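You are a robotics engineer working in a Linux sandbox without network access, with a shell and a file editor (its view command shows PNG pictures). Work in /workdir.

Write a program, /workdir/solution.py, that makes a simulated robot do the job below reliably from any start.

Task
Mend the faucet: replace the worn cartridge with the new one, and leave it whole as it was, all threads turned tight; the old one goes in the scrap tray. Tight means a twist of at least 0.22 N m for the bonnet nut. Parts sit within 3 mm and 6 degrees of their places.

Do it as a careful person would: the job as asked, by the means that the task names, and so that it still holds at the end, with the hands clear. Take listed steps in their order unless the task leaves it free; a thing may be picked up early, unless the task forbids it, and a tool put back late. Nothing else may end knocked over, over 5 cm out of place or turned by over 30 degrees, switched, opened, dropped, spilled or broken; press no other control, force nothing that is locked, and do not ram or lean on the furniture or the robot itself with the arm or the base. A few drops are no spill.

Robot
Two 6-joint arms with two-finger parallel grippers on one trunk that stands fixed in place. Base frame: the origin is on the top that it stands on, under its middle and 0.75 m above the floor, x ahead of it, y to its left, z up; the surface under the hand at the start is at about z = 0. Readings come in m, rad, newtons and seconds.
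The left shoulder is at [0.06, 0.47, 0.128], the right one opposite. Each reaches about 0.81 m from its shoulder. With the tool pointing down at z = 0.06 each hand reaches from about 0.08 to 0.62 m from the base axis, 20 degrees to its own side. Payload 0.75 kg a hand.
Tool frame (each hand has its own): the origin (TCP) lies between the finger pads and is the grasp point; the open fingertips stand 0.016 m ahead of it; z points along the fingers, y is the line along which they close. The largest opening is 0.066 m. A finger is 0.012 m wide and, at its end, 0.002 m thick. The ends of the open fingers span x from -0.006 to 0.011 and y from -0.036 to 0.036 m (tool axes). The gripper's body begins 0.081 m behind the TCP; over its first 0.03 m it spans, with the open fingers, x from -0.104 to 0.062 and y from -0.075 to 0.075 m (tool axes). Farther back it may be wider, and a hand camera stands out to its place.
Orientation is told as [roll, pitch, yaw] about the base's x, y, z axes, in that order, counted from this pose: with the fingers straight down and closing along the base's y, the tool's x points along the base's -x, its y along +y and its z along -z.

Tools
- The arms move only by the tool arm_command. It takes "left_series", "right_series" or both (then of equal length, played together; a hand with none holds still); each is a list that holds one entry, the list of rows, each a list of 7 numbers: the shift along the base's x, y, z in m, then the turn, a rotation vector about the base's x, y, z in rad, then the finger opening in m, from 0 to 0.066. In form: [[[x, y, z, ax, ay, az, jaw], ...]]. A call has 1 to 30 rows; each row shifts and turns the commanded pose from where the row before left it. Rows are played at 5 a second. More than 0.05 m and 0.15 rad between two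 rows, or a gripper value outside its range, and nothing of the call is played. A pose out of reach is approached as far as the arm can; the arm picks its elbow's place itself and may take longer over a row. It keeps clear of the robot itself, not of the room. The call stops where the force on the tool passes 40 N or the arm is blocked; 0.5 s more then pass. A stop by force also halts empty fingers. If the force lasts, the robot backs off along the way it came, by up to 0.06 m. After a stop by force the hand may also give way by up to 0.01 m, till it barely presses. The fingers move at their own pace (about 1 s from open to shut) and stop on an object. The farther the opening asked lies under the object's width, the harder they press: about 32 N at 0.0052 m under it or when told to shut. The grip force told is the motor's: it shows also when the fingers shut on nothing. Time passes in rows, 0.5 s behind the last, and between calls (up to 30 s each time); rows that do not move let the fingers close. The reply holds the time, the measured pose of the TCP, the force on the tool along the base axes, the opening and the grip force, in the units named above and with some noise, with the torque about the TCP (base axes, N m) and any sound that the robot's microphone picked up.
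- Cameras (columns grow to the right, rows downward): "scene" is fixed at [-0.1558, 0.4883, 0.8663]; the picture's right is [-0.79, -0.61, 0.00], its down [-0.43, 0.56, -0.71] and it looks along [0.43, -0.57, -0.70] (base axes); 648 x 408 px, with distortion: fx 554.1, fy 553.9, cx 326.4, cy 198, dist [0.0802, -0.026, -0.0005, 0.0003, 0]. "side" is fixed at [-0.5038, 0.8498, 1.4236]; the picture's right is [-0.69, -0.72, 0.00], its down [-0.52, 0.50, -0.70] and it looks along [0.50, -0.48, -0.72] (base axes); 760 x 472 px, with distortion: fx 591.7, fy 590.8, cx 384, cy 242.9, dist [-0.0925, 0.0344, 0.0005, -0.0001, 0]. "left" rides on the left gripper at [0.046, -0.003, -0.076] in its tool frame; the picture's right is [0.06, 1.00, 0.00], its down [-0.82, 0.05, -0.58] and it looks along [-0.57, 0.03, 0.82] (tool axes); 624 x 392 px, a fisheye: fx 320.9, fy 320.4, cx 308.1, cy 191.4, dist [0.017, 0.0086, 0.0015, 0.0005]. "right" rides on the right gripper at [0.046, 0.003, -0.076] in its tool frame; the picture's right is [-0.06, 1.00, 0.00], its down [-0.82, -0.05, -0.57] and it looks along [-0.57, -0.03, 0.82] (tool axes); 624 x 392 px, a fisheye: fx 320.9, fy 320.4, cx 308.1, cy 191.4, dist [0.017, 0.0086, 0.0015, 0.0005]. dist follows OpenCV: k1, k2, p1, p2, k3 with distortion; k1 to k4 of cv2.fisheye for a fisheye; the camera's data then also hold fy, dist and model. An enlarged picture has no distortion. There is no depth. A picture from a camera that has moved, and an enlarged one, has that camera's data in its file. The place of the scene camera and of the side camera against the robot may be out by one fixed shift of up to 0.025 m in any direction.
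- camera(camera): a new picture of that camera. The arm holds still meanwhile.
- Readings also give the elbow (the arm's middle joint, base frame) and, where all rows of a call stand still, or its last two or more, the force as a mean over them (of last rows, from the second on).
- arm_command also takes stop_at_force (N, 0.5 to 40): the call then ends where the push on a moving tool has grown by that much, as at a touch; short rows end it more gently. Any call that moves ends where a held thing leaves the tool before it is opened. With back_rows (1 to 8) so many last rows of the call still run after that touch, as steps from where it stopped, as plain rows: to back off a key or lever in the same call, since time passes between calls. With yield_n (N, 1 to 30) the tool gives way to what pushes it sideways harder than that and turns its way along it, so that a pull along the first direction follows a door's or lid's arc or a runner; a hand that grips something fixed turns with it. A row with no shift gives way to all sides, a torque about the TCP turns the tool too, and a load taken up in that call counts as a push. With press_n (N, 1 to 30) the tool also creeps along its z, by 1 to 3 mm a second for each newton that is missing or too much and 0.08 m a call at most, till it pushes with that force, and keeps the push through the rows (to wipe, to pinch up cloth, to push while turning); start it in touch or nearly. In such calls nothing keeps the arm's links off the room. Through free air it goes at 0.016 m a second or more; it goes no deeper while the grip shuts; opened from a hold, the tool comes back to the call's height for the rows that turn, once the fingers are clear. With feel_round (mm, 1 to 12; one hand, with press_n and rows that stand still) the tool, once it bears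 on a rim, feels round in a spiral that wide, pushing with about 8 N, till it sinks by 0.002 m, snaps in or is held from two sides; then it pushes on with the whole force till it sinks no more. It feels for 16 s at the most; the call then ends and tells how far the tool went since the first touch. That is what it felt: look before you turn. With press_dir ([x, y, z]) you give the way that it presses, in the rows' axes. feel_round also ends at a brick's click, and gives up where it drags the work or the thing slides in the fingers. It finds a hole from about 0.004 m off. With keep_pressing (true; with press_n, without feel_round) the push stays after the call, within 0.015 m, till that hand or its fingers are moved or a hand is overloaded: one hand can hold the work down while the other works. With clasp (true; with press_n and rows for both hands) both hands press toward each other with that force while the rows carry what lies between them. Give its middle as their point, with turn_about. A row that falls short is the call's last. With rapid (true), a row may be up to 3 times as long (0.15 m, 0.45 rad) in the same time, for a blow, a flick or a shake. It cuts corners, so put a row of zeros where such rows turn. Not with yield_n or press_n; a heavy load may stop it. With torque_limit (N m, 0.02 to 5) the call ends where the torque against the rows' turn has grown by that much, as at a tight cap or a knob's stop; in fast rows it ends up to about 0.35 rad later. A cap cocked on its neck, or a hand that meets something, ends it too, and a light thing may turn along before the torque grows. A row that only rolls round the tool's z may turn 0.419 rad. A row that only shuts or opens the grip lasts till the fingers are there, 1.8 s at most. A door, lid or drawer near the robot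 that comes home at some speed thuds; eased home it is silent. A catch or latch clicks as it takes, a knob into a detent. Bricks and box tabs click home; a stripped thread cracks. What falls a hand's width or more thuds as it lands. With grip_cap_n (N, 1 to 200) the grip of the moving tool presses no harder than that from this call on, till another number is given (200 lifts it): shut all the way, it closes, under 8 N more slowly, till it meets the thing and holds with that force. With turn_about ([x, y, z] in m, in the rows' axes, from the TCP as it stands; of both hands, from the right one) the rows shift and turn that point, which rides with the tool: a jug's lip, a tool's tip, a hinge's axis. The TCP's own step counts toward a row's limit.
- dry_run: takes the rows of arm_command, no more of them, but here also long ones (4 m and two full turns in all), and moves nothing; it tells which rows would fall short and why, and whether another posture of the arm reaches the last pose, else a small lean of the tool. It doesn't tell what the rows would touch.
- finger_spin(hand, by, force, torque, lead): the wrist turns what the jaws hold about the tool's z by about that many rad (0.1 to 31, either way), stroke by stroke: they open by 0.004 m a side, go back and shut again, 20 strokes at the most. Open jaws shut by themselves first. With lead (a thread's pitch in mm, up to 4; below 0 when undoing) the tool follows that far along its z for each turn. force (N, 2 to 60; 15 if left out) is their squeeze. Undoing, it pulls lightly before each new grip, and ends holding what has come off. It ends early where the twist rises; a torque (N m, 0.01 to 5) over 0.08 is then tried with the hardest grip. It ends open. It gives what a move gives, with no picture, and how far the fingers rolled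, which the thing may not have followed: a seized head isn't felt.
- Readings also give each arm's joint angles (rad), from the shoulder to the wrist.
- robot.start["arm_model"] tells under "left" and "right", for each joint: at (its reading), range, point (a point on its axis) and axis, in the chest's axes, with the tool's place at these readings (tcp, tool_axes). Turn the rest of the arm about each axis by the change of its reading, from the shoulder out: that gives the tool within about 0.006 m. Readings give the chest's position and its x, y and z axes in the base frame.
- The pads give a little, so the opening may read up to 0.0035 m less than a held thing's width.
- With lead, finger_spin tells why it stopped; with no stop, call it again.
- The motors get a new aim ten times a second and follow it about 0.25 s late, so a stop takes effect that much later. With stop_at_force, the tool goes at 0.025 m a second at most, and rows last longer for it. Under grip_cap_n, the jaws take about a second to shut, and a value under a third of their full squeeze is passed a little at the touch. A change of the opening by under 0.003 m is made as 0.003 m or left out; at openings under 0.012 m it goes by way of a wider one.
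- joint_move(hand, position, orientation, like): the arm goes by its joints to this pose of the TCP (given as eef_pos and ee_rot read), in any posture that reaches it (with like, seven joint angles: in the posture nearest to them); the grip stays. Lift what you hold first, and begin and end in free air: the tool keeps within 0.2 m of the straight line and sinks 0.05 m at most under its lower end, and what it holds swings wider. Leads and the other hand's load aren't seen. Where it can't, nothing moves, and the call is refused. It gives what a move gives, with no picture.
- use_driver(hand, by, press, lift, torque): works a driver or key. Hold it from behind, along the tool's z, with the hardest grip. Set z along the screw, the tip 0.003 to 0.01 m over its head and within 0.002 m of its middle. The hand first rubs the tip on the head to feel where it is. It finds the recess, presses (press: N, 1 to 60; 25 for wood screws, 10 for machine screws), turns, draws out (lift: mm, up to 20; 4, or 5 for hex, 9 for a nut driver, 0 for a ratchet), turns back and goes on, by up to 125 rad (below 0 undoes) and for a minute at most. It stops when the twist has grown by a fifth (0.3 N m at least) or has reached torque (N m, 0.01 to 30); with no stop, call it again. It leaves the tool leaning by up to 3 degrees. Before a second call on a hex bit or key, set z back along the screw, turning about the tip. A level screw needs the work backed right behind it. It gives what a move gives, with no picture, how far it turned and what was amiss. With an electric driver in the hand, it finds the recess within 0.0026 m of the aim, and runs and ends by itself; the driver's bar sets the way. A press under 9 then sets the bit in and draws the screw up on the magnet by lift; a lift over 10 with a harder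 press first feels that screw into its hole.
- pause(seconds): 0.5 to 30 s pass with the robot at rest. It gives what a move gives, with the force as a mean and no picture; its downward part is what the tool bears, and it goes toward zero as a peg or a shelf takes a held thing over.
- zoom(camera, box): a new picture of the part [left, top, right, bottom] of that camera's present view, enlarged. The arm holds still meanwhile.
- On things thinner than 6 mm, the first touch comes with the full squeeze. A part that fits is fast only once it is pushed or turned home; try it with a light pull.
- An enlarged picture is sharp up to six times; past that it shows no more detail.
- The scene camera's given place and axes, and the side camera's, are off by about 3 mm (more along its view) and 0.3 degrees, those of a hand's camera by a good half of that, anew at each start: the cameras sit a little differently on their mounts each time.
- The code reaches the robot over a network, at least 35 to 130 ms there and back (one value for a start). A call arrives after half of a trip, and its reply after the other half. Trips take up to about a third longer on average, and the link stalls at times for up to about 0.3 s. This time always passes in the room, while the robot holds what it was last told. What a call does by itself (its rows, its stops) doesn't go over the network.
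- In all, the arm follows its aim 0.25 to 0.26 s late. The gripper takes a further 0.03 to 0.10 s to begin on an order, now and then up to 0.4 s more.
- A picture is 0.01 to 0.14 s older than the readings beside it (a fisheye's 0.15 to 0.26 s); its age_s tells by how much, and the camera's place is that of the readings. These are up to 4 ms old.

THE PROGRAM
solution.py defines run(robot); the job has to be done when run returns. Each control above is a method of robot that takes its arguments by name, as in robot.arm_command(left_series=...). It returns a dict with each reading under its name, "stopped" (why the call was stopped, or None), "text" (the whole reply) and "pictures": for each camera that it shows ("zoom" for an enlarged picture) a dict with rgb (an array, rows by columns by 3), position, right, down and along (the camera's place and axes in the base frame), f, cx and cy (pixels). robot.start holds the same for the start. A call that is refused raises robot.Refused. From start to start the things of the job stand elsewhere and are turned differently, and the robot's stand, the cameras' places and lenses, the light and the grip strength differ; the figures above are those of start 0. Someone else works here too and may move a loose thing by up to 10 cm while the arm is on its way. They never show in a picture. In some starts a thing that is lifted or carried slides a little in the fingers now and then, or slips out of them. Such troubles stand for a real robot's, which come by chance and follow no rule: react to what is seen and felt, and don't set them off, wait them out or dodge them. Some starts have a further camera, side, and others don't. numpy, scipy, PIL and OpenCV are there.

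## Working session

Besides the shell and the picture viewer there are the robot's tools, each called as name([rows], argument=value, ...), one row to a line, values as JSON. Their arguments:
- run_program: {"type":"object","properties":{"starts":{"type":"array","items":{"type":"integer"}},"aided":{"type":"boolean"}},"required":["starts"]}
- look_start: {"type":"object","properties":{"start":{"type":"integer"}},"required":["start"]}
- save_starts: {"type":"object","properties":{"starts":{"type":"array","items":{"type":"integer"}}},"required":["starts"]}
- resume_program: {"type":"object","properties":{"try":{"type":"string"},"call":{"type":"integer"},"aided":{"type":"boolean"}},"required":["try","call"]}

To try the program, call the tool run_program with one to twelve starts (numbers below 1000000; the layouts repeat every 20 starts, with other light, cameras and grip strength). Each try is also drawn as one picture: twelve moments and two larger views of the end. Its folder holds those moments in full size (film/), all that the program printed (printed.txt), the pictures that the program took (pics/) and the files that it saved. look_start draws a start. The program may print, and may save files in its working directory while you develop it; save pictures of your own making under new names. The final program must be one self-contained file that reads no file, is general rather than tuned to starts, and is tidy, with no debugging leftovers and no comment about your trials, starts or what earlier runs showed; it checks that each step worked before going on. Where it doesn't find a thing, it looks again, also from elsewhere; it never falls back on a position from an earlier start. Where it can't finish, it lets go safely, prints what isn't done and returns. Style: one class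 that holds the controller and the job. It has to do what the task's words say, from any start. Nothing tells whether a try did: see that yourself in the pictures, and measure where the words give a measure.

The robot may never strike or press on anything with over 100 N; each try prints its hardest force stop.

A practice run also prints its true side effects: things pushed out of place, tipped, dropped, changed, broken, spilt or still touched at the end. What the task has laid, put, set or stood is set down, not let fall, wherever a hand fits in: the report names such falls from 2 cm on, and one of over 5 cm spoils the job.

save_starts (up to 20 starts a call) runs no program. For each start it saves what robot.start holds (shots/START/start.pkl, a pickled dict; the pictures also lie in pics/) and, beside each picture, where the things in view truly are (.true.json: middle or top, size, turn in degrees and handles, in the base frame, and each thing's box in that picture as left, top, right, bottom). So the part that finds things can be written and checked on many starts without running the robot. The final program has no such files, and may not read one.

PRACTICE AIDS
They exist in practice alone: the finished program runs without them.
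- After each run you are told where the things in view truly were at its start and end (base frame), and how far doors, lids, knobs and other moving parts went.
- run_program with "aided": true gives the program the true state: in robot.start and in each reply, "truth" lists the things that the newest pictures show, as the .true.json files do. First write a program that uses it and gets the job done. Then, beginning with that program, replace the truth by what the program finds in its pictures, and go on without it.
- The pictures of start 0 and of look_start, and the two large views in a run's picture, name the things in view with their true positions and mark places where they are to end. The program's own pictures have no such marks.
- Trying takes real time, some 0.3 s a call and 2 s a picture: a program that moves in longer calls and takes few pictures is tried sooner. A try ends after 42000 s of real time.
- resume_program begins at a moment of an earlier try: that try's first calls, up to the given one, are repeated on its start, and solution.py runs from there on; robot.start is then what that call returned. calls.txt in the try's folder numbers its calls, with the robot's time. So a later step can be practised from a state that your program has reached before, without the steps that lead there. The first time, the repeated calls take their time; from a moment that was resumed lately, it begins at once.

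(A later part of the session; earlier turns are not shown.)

View /tmp/a.png

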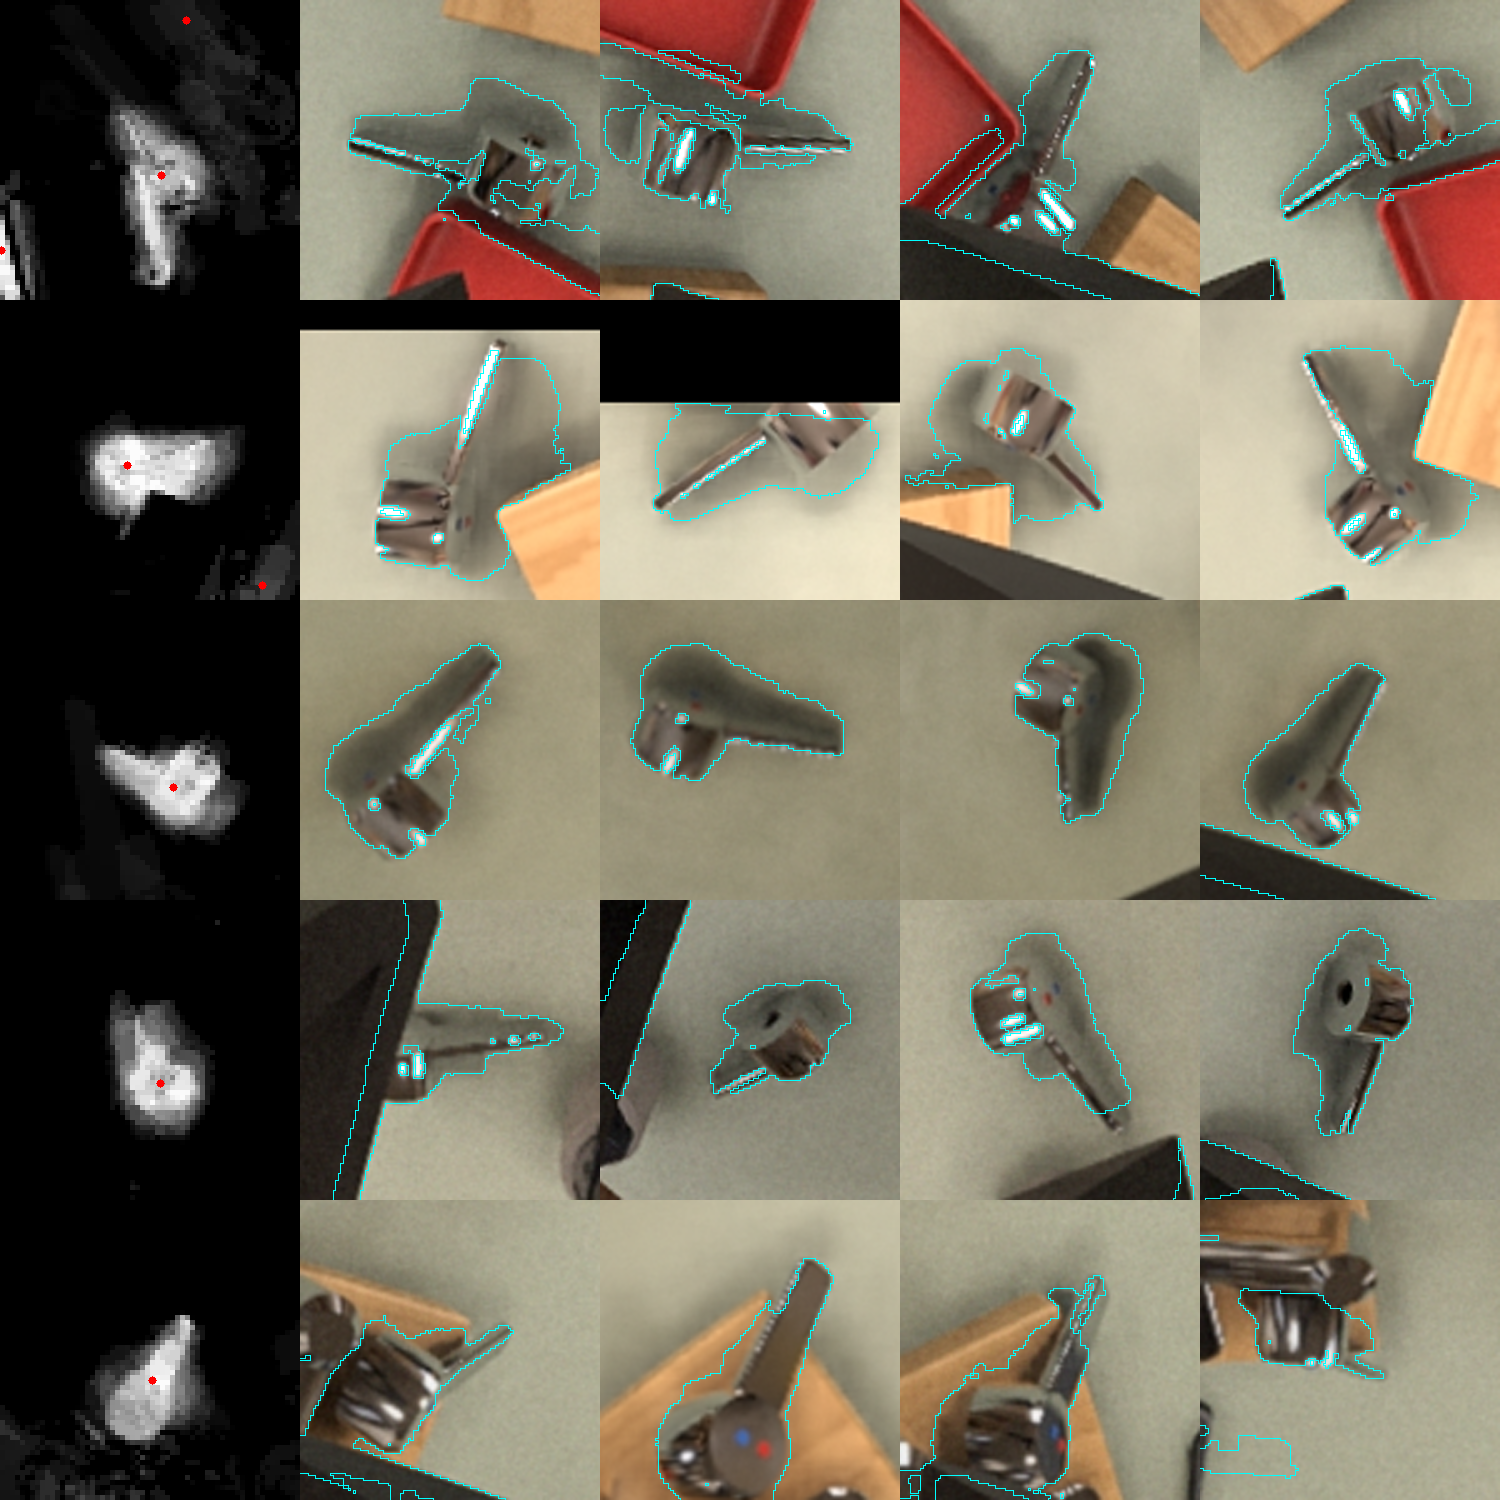

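```bash
cd /workdir && wc -l sol.py && sed -n 1,420p sol.py
```

```text
1376 sol.py
"""Replaces the cartridge of a mixer faucet, guided by the two hand cameras.

A survey of the table calibrates both arms and finds the things by matching their edges. Lever, dome, nut and
worn cartridge come off in turn, and the new cartridge, nut, dome and lever go on. A part that slips or is moved
is sought again, and righted by passing it from hand to hand.
"""
import functools
import itertools

import cv2
import numpy as np
from scipy.spatial.transform import Rotation

SIDE = {"left": 1, "right": -1}
OTHER = {"left": "right", "right": "left"}
DOWN = np.diag([-1.0, 1.0, -1.0])
UP = np.array([0.0, 0.0, 1.0])
JOINTS = [0, 1, 3, 4, 5, 6]
OPEN = 0.066

# Survey stations: x, distance to the hand's own side, z, turn inward and lean in degrees.
STATIONS = [(0.15, 0.32, 0.28, 0, -15), (0.22, 0.24, 0.24, 10, 25), (0.31, 0.32, 0.25, 55, 0),
            (0.24, 0.22, 0.29, 95, 0), (0.04, 0.25, 0.24, 105, 0), (0.14, 0.2, 0.26, 175, 0),
            (0.32, 0.12, 0.23, 120, 0), (0.31, 0.09, 0.23, 45, 0), (0.19, 0.08, 0.25, 5, 0),
            (0.24, 0.07, 0.23, -40, 0), (0.27, 0.13, 0.27, -90, 0)]


def rot(vector):
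    return cv2.Rodrigues(np.asarray(vector, float))[0]


def rotvec(matrix):
    return Rotation.from_matrix(matrix).as_rotvec()


def facing(yaw, lean=0.0):
    """Tool axes with the fingers down and the camera looking along yaw."""
    return rot([0, 0, yaw]) @ rot([0, -lean, 0]) @ DOWN


def unit(vectors):
    return vectors / (np.linalg.norm(vectors, axis=-1, keepdims=True) + 1e-12)


def lattice(reach, step, dimensions=2):
    """Shifts on a square grid about zero."""
    line = np.arange(-round(reach / step), round(reach / step) + 1) * step
    return np.pad(list(itertools.product(line, repeat=dimensions)), ((0, 0), (0, 3 - dimensions)))


def box_lines(back, front, side, height):
    """The upper edges of a box, and the lower ones with the way that their faces look."""
    corners = [(back, -side), (front, -side), (front, side), (back, side)]
    pairs = list(zip(corners, corners[1:] + corners, [(0, -1, 0), (1, 0, 0), (0, 1, 0), (-1, 0, 0)]))
    return [((*a, height), (*b, height)) for a, b, _ in pairs] + [((*a, 0), (*b, 0), way) for a, b, way in pairs]


@functools.lru_cache
def ring_edge(radius, z, x=0.0, y=0.0):
    """Points and directions along a level circle."""
    angle = np.linspace(0, 2 * np.pi, int(16 + radius * 1600), endpoint=False)
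    outward = np.c_[np.cos(angle), np.sin(angle), 0 * angle]
    return radius * outward + [x, y, z], np.cross(UP, outward)


@functools.lru_cache
def line_edge(start, end):
    """Points and directions along a straight line."""
    span = np.subtract(end, start)
    count = int(np.linalg.norm(span) / 0.004) + 2
    return start + np.outer((np.arange(count) + 0.5) / count, span), np.tile(unit(span), (count, 1))


def heading(axes):
    return np.arctan2(-axes[0, 1], axes[1, 1])


def wrap(angle):
    return (angle + np.pi) % (2 * np.pi) - np.pi


def stacked(*levels):
    """One shape made of several, each raised by a height."""
    whole = dict(levels[0][0], rings=[], solids=[], screens=[], lines=[], boxes=[], under=[])
    for shape, z in levels:
        whole["rings"] += [(radius, height + z, *middle) for radius, height, *middle in shape.get("rings", [])]
        for kind in ("solids", "screens"):
            whole[kind] += [(radius, low + z, high + z) for radius, low, high in shape.get(kind, [])]
        for kind in ("lines", "boxes"):
            whole[kind] += [(a + z * UP, b + z * UP, *way) for a, b, *way in shape.get(kind, [])]
    return whole


def hull(part, margin=0.0):
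    """Points that span a part."""
    circle = np.array([rot(angle * UP)[:, 0] for angle in np.arange(0, 6.3, 0.4)])
    points = [(radius + margin) * circle + z * UP
              for radius, *ends in part["solids"] + part.get("screens", []) for z in ends]
    return np.concatenate(points + [1.7 * margin * circle + end for line in part.get("lines", []) for end in line[:2]])


def gap(shape, points):
    """How far points, given in a shape's own axes, stay clear of it."""
    radial, z = np.hypot(points[..., 0], points[..., 1]), points[..., 2]
    gaps = np.ones(z.shape)
    for radius, low, high in shape.get("solids", []) + shape.get("screens", []):
        gaps = np.minimum(gaps, np.max([radial - radius, low - z, z - high], 0))
    for low, high in shape.get("boxes", []):
        gaps = np.minimum(gaps, np.maximum(low - points, points - high).max(-1))
    return gaps.min(-1)


def gripper(part):
    """The hand as boxes and as points, with all the room that its fingers sweep in closing on a part."""
    inner = part["solids"][0][0]
    boxes = [((-0.035, -0.075, -0.12), (0.035, 0.075, -0.075)), ((-0.104, -0.04, -0.18), (0.062, 0.04, -0.08))]
    for back in np.arange(0, 0.08, 0.01):
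        half, outer = 0.007 + 0.22 * back, min(0.04 + 0.7 * back, 0.075)
        boxes += [((-half, low, 0.006 - back), (half, high, 0.016 - back))
                  for low, high in ((inner, outer), (-outer, -inner))]
    points = [itertools.product(*(np.linspace(a, b, int((b - a) / (0.01 - 0.2 * high[2])) + 2)
                                  for a, b in zip(low, high))) for low, high in boxes]
    return {"boxes": boxes}, np.array(list(itertools.chain(*points)))


def penalty(clearance):
    return (np.maximum(0.007 - clearance, 0) / 0.003) ** 2


PLATE = [(0.029, 0.064), (0.029, -0.05), (0.02, -0.07), (0, -0.078), (-0.02, -0.07), (-0.029, -0.05),
         (-0.029, 0.064), (-0.017, 0.076), (0.017, 0.076)]
BODY = {"lines": box_lines(-0.100, 0.0448, 0.0897, 0.0235)
        + [((*a, 0.03), (*b, 0.03)) for a, b in zip(PLATE, PLATE[1:] + PLATE)],
        "rings": [(0.027, 0.088), (0.0207, 0.0985), (0.0184, 0.0985)],
        "screens": [(0.028, 0.03, 0.088), (0.021, 0.088, 0.098)],
        "boxes": [((-0.1, -0.09, 0), (0.045, 0.09, 0.0235)), ((-0.029, -0.078, 0), (0.029, 0.076, 0.03)),
                  ((-0.105, -0.014, 0.045), (0, 0.014, 0.095))],
        "colour": "wood", "patch": (-0.045, 0.024, 0.07), "turns": 72}
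TRAY = {"lines": box_lines(-0.05, 0.05, 0.06, 0.025),
        "boxes": [((x - 0.003, -0.06, 0), (x + 0.003, 0.06, 0.025)) for x in (-0.05, 0.05)]
        + [((-0.05, y - 0.003, 0), (0.05, y + 0.003, 0.025)) for y in (-0.06, 0.06)],
        "colour": "red", "patch": (0, 0.015, 0.052), "turns": 36}
MAST = {"solids": [(0.048, 0, 0.09), (0.04, 0.09, 1)]}
CARTRIDGE = {"rings": [(0.0172, 0.043), (0.0115, 0.043), (0.0113, 0.0575), (0.004, 0.0575), (0.0037, 0.0755)],
             "solids": [(0.0175, 0, 0.043), (0.0115, 0.043, 0.0575), (0.004, 0.0575, 0.0755)],
             "under": [(0.0176, z) for z in (0, 0.0036, 0.007, 0.0107, 0.014)], "waist": 0.026,
             "seat": 0.066, "grip": 0.063, "width": 0.0225, "guided": 0.027, "clear": 0.04, "push": 30}
PARTS = {
    "worn cartridge": dict(CARTRIDGE, colour="other", patch=(0, 0.03, 0.02)),
    "new cartridge": dict(CARTRIDGE, colour="blue", patch=(0, 0.03, 0.018), sink=0.003),
    "nut": {"rings": [(0.0238, 0.022), (0.012, 0.0225)], "solids": [(0.0245, 0, 0.022)],
            "under": [(0.0243, 0), (0.021, 0)], "waist": 0.011,
            "seat": 0.090, "grip": 0.022, "width": 0.0482, "guided": 0.003, "clear": 0.055, "push": 12,
            "colour": "brass", "patch": (0, 0.02, 0.025)},
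    "dome": {"rings": [(0.026, 0.0298), (0.0123, 0.033)], "solids": [(0.028, 0, 0.028)],
             "under": [(0.028, 0), (0.026, 0)], "waist": 0.014,
             "seat": 0.088, "grip": 0.024, "width": 0.055, "guided": 0.003, "clear": 0.06, "push": 14,
             "colour": "other", "patch": (0, 0.025, 0.028)},
    "lever": {"rings": [(0.0171, 0.026), (0.0027, 0.0275, 0, 0.005), (0.0027, 0.0275, 0, -0.005)],
              "lines": [((-0.022, 0.0096 * y, root), (-0.07, 0.0065 * y, root + 0.009), (0, 0.3 * y, z), (0, y, 0.5 * z))
                        for y in (1, -1) for root, z in ((0.025, 1), (0.0198, -1))],
              "boxes": [((-0.04, -0.01, 0.016), (0, 0.01, 0.028)), ((-0.074, -0.008, 0.021), (-0.04, 0.008, 0.034))],
              "solids": [(0.02, 0, 0.021)], "screens": [(0.0171, 0.021, 0.026)], "turns": 72,
              "under": [(0.02, 0), (0.0056, 0)], "waist": 0.008,
              "seat": 0.126, "grip": 0.019, "width": 0.0393, "guided": 0.01, "clear": 0.024, "push": 13,
              "colour": "other", "patch": (-0.01, 0.025, 0.024)}}
# Ways to hold a part across its waist, as tool axes in the part's own axes: 12 tilts by 24 yaws, from above first.
GRIPS = np.array([facing(yaw, tilt) for tilt in np.radians(np.arange(0, 360, 30))
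                  for yaw in np.radians(np.arange(0, 360, 15))])
WAIST_AHEAD = 0.011
MEETING = np.array([0.28, 0.0, 0.29])
TRANSIT = 0.2
THREAD, PITCH = 0.006, 0.002
GOOD_FIT, FAINT_FIT = 0.23, 0.17
TRAY_FLOOR = 0.004
CELL = 0.004
TABLE = np.dstack(np.meshgrid(np.arange(-0.2, 0.62, CELL), np.arange(-0.62, 0.62, CELL), [0.0], indexing="ij"))


class Mender:
    def __init__(self, robot):
        self.robot = robot
        self.now = robot.start
        self.chain = {}
        for hand in SIDE:
            model = robot.start["arm_model"][hand]
            chest = np.array(robot.start["chest position"])
            self.chain[hand] = (np.array(model["at"])[JOINTS], unit(np.array(model["axis"])[JOINTS]),
                                np.array(model["point"])[JOINTS] + chest, np.array(model["tcp"]) + chest,
                                Rotation.from_matrix(np.array(model["tool_axes"]).T).as_matrix())
        # Per hand: six joint offsets, then the shift and turn of the camera on its mount.
        self.error = {hand: np.zeros(12) for hand in SIDE}
        self.height_error = {hand: 0.0 for hand in SIDE}
        self.aim = {hand: self.reading(hand) for hand in SIDE}
        self.jaw = {hand: OPEN for hand in SIDE}
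        self.clear, self.table_tone = {}, {}
        self.fitted = ["worn cartridge", "nut", "dome", "lever"]
        self.places = {name: (None, 0.0) for name in ("faucet", "scrap tray", "new cartridge")}
        self.held = {}
        self.slack = dict.fromkeys(PARTS, 0.0)
        self.first_views, self.views, self.edge_maps, self.room = [], [], [], {}
        self.stale = self.elsewhere = self.snapped = False
        self.refitted = []

    # ---- kinematics ----

    def forward(self, hand, angles):
        """TCP, tool axes and Jacobian at these joint angles."""
        at, axes, points, tcp, tool = self.chain[hand]
        turn, shift, moved_axes, moved_points = np.eye(3), np.zeros(3), [], []
        for axis, point, change in zip(axes, points, angles - at):
            moved_axes.append(turn @ axis)
            moved_points.append(turn @ point + shift)
            step = rot(axis * change)
            shift = shift + turn @ (point - step @ point)
            turn = turn @ step
        place = turn @ tcp + shift
        return place, turn @ tool, np.vstack([np.cross(moved_axes, place - moved_points).T, np.transpose(moved_axes)])

    def inverse(self, hand, place, axes, seed=None):
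        angles = np.array(self.now[hand + "_joint angles"])[JOINTS] if seed is None else np.array(seed)
        for _ in range(40):
            here, turn, jacobian = self.forward(hand, angles)
            miss = np.r_[place - here, rotvec(axes @ turn.T)]
            if np.abs(miss).max() < 1e-6:
                break
            step = np.linalg.solve(jacobian.T @ jacobian + 1e-5 * np.eye(6), jacobian.T @ miss)
            angles += step * min(1.0, 0.4 / np.abs(step).max())
        return angles

    def posture(self, hand, place, axes):
        """Joint angles for a pose that lies well within the arm's range, else None."""
        seed = [-SIDE[hand] * self.bearing(hand, place)[0], 0.3, 1.4, 0.0, 1.4,
                SIDE[hand] * self.wrist(hand, place, axes)]
        angles = wrap(self.inverse(hand, place, axes, seed))
        low, high = np.array(self.robot.start["arm_model"][hand]["range"])[JOINTS].T
        within = (angles > low + [0.1, 0.1, 0.45, 0.1, 0.1, 0.15]).all() and (angles < high - 0.15).all()
        return angles if within and np.linalg.norm(self.forward(hand, angles)[0] - place) < 0.001 else None

    def reading(self, hand):
        axes = Rotation.from_euler("xyz", self.now[hand + "_ee_rot"]).as_matrix() @ DOWN
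        return np.array(self.now[hand + "_eef_pos"]), axes

    def corrected(self, hand, angles):
        place, axes, _ = self.forward(hand, angles + self.error[hand][:6])
        return place - self.height_error[hand] * UP, axes

    def pose(self, hand):
        """Where the tool truly is."""
        return self.corrected(hand, self.inverse(hand, *self.reading(hand)))

    def as_read(self, hand, place, axes):
        """What the readings will tell when the tool truly has this pose."""
        angles = self.inverse(hand, place + self.height_error[hand] * UP, axes)
        return self.forward(hand, angles - self.error[hand][:6])[:2]

    # ---- motion ----

    def play(self, hand, shift=(0, 0, 0), turn=(0, 0, 0), rows=1, rest=0, **options):
        """Shifts and turns the commanded pose in equal rows."""
        shift, turn = np.asarray(shift, float), np.asarray(turn, float)
        series = [[*map(float, np.r_[shift, turn] / rows), self.jaw[hand]]] * rows
        series += [[0.0] * 6 + [self.jaw[hand]]] * rest
        self.aim[hand] = self.aim[hand][0] + shift, rot(turn) @ self.aim[hand][1]
        for first in range(0, len(series), 30):
            self.now = self.robot.arm_command(**{hand + "_series": [series[first:first + 30]]}, **options)
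            self.snapped |= "snap" in self.now["text"]
            if self.now["stopped"]:
                self.aim[hand] = self.reading(hand)
                break
        if hand in self.held:
            name = self.held[hand][0]
            empty = self.now[hand + "_opening"] < PARTS[name]["width"] - 0.008
            if empty or "left the tool" in (self.now["stopped"] or ""):
                del self.held[hand]
                self.lose(name, "slipped out of the fingers")
        return self.now["stopped"]

    def move(self, hand, place, axes, speed=0.03, rest=0):
        """Changes the command by what lies between the tool and its goal."""
        here, now_axes = self.reading(hand)
        goal, goal_axes = self.as_read(hand, np.asarray(place, float), axes)
        shift, turn = goal - here, rotvec(goal_axes @ now_axes.T)
        rows = int(max(np.linalg.norm(shift) / speed, np.linalg.norm(turn) / 0.14)) + 1
        if self.play(hand, shift, turn, rows, rest):
            raise RuntimeError(f"the {hand} hand was stopped on its way")

    def swing(self, hand, place, axes):
        """Goes by the joints to a pose in free air, however far the wrist has to turn."""
        angles = self.posture(hand, place, axes)
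        if angles is None:
            raise RuntimeError(f"the {hand} arm has no posture for this")
        self.now = self.robot.joint_move(hand=hand, position=place.tolist(), like=np.insert(angles, 2, 0).tolist(),
                                         orientation=Rotation.from_matrix(axes @ DOWN).as_euler("xyz").tolist())
        self.aim[hand] = place, axes
        self.move(hand, place, axes, rest=2)

    def stand_aside(self, hand):
        self.travel(hand, np.array([0.24, 0.48 * SIDE[hand], 0.28]), facing(0))

    def wrist(self, hand, place=None, axes=None):
        """How far the hand is turned counterclockwise from the line of its arm."""
        place, axes = self.pose(hand) if place is None else (place, axes)
        return wrap(heading(axes) - self.bearing(hand, place)[0])

    def shoulder(self, hand):
        return self.chain[hand][2][1]

    def bearing(self, hand, place):
        offset = place - self.shoulder(hand)
        return np.arctan2(offset[1], offset[0]), np.hypot(*offset[:2])

    def reach(self, hand, height, lean=0.0):
        """How far from its shoulder the tool gets at this height, with the elbow still bent."""
        rise = height + 0.2 * np.cos(lean) - self.shoulder(hand)[2]
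        return np.sqrt(0.592 ** 2 - rise ** 2) + 0.2 * np.sin(lean)

    def least_lean(self, hand, place):
        distance = self.bearing(hand, place)[1]
        return next((lean for lean in np.radians(np.arange(0, 50, 3)) if self.reach(hand, 0.19, lean) > distance), 0.9)

    def force(self, hand, way=UP):
        return self.now[hand + "_ft_force"] @ way

    def steer(self, hand, goal, axes, step, way=UP):
        """One step up or down a line toward a goal, with most of the side error taken out."""
        here, turn = self.pose(hand)
        ahead = (goal - here) @ way
        self.move(hand, here + 0.65 * (goal - here - ahead * way) + np.clip(ahead, -step, step) * way,
                  rot(0.6 * rotvec(axes @ turn.T)) @ turn, speed=0.004)

    def descend(self, hand, goal, axes, way=UP):
        """Goes straight down a line to a goal by the readings; False if the tool comes to bear on something."""
        forces = []
        for _ in range(70):
            left = (self.pose(hand)[0] - goal) @ way
            if left < 0.001:
                return True
            self.steer(hand, goal, axes, 0.003 if left < 0.015 else 0.006, way)
            forces.append(self.force(hand, way))
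            if forces[-1] > max(11, np.median(forces) + 6):
                break
        return False

    def approach(self, hand, goal, axes, way=UP):
        """Takes the open fingers to a grip, anew from a little back if they end beside it; whether they got there."""
        for _ in range(3):
            if (self.pose(hand)[0] - goal) @ way < 0.004:
                self.steer(hand, goal + 0.008 * way, axes, 0.008, way)
                self.steer(hand, goal + 0.008 * way, axes, 0.004, way)
            self.descend(hand, goal, axes, way)
            miss = self.pose(hand)[0] - goal
            note("miss", (axes.T @ miss * 1000).round(1))
            if miss @ way < 0.004 and abs(miss @ axes[:, 0]) < 0.0018:
                break
        return miss @ way < 0.004 and abs(miss @ axes[:, 0]) < 0.005

    def travel(self, hand, goal, axes):
        """Up to the transit height, across, and down to the goal."""
        here, turn = self.pose(hand)
        far, swing = np.linalg.norm((goal - here)[:2]) > 0.02, self.wrist(hand, goal, axes) - self.wrist(hand)
        if (far or abs(swing) > 0.3) and here[2] < TRANSIT - 0.015:
            self.move(hand, [*here[:2], TRANSIT + 0.005], turn)
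        if abs(swing) > 1.8:
            self.roll(hand, swing - np.sign(swing))
        if (far or abs(swing) > 0.3) and goal[2] < TRANSIT - 0.02:
            self.move(hand, [*goal[:2], TRANSIT], axes)
        self.move(hand, goal, axes, rest=1)

    def grip(self, hand, opening):
        self.jaw[hand] = opening
        self.play(hand)
        return self.now[hand + "_opening"]

    def roll(self, hand, angle, rise=0.0, pace=0.14, **options):
        """Turns the last joint alone; a positive angle is counterclockwise from above."""
        return self.play(hand, rise * UP, -angle * self.aim[hand][1][:, 2], int(abs(angle) / pace) + 1, **options)

    # ---- cameras ----

    def look(self, hand):
        picture = self.robot.camera(camera=hand)["pictures"][hand]
        place, axes = self.reading(hand)
        camera_axes = Rotation.from_matrix(np.array([picture[k] for k in ("right", "down", "along")]).T).as_matrix()
        view = {"hand": hand, "rgb": picture["rgb"], "angles": self.inverse(hand, place, axes),
                "mount": (axes.T @ (picture["position"] - place), axes.T @ camera_axes),
                "focus": np.array([picture["f"], picture["fy"]]), "centre": np.array([picture["cx"], picture["cy"]]),
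                "dist": [float(k) for k in picture["dist"]], "clear": self.clear.get(hand), "edges": {}}
        if hand in self.held:
            self.check_hold(view)
        return view

    def camera_pose(self, view):
        error = self.error[view["hand"]]
        place, axes = self.corrected(view["hand"], view["angles"])
        return place + axes @ (view["mount"][0] + error[6:9]), axes @ rot(error[9:]) @ view["mount"][1]

    @staticmethod
    def pixels(view, points):
        """Fisheye projection of points given in the camera's own axes."""
        x, y, z = points[..., 0], points[..., 1], points[..., 2]
        radius = np.sqrt(x * x + y * y) + 1e-9
        angle = np.arctan2(radius, z)
        square, k = angle * angle, view["dist"]
        scale = angle / radius * (1 + square * (k[0] + square * (k[1] + square * (k[2] + square * k[3]))))
        (fx, fy), (cx, cy) = view["focus"].tolist(), view["centre"].tolist()
        return np.stack([x * scale * fx + cx, y * scale * fy + cy], -1)

    def project(self, view, points):
        place, axes = self.camera_pose(view)
        return self.pixels(view, (points - place) @ axes)

    @staticmethod
    def rays(view, pixels):
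        flat = (pixels - view["centre"]) / view["focus"]
        angles = np.linspace(0, 1.5, 600)
        bent = angles * np.polyval(np.r_[view["dist"][::-1], 1], angles ** 2)
        angle = np.interp(np.linalg.norm(flat, axis=-1), bent, angles)[..., None]
        return np.concatenate([unit(flat) * np.sin(angle), np.cos(angle)], -1)
```

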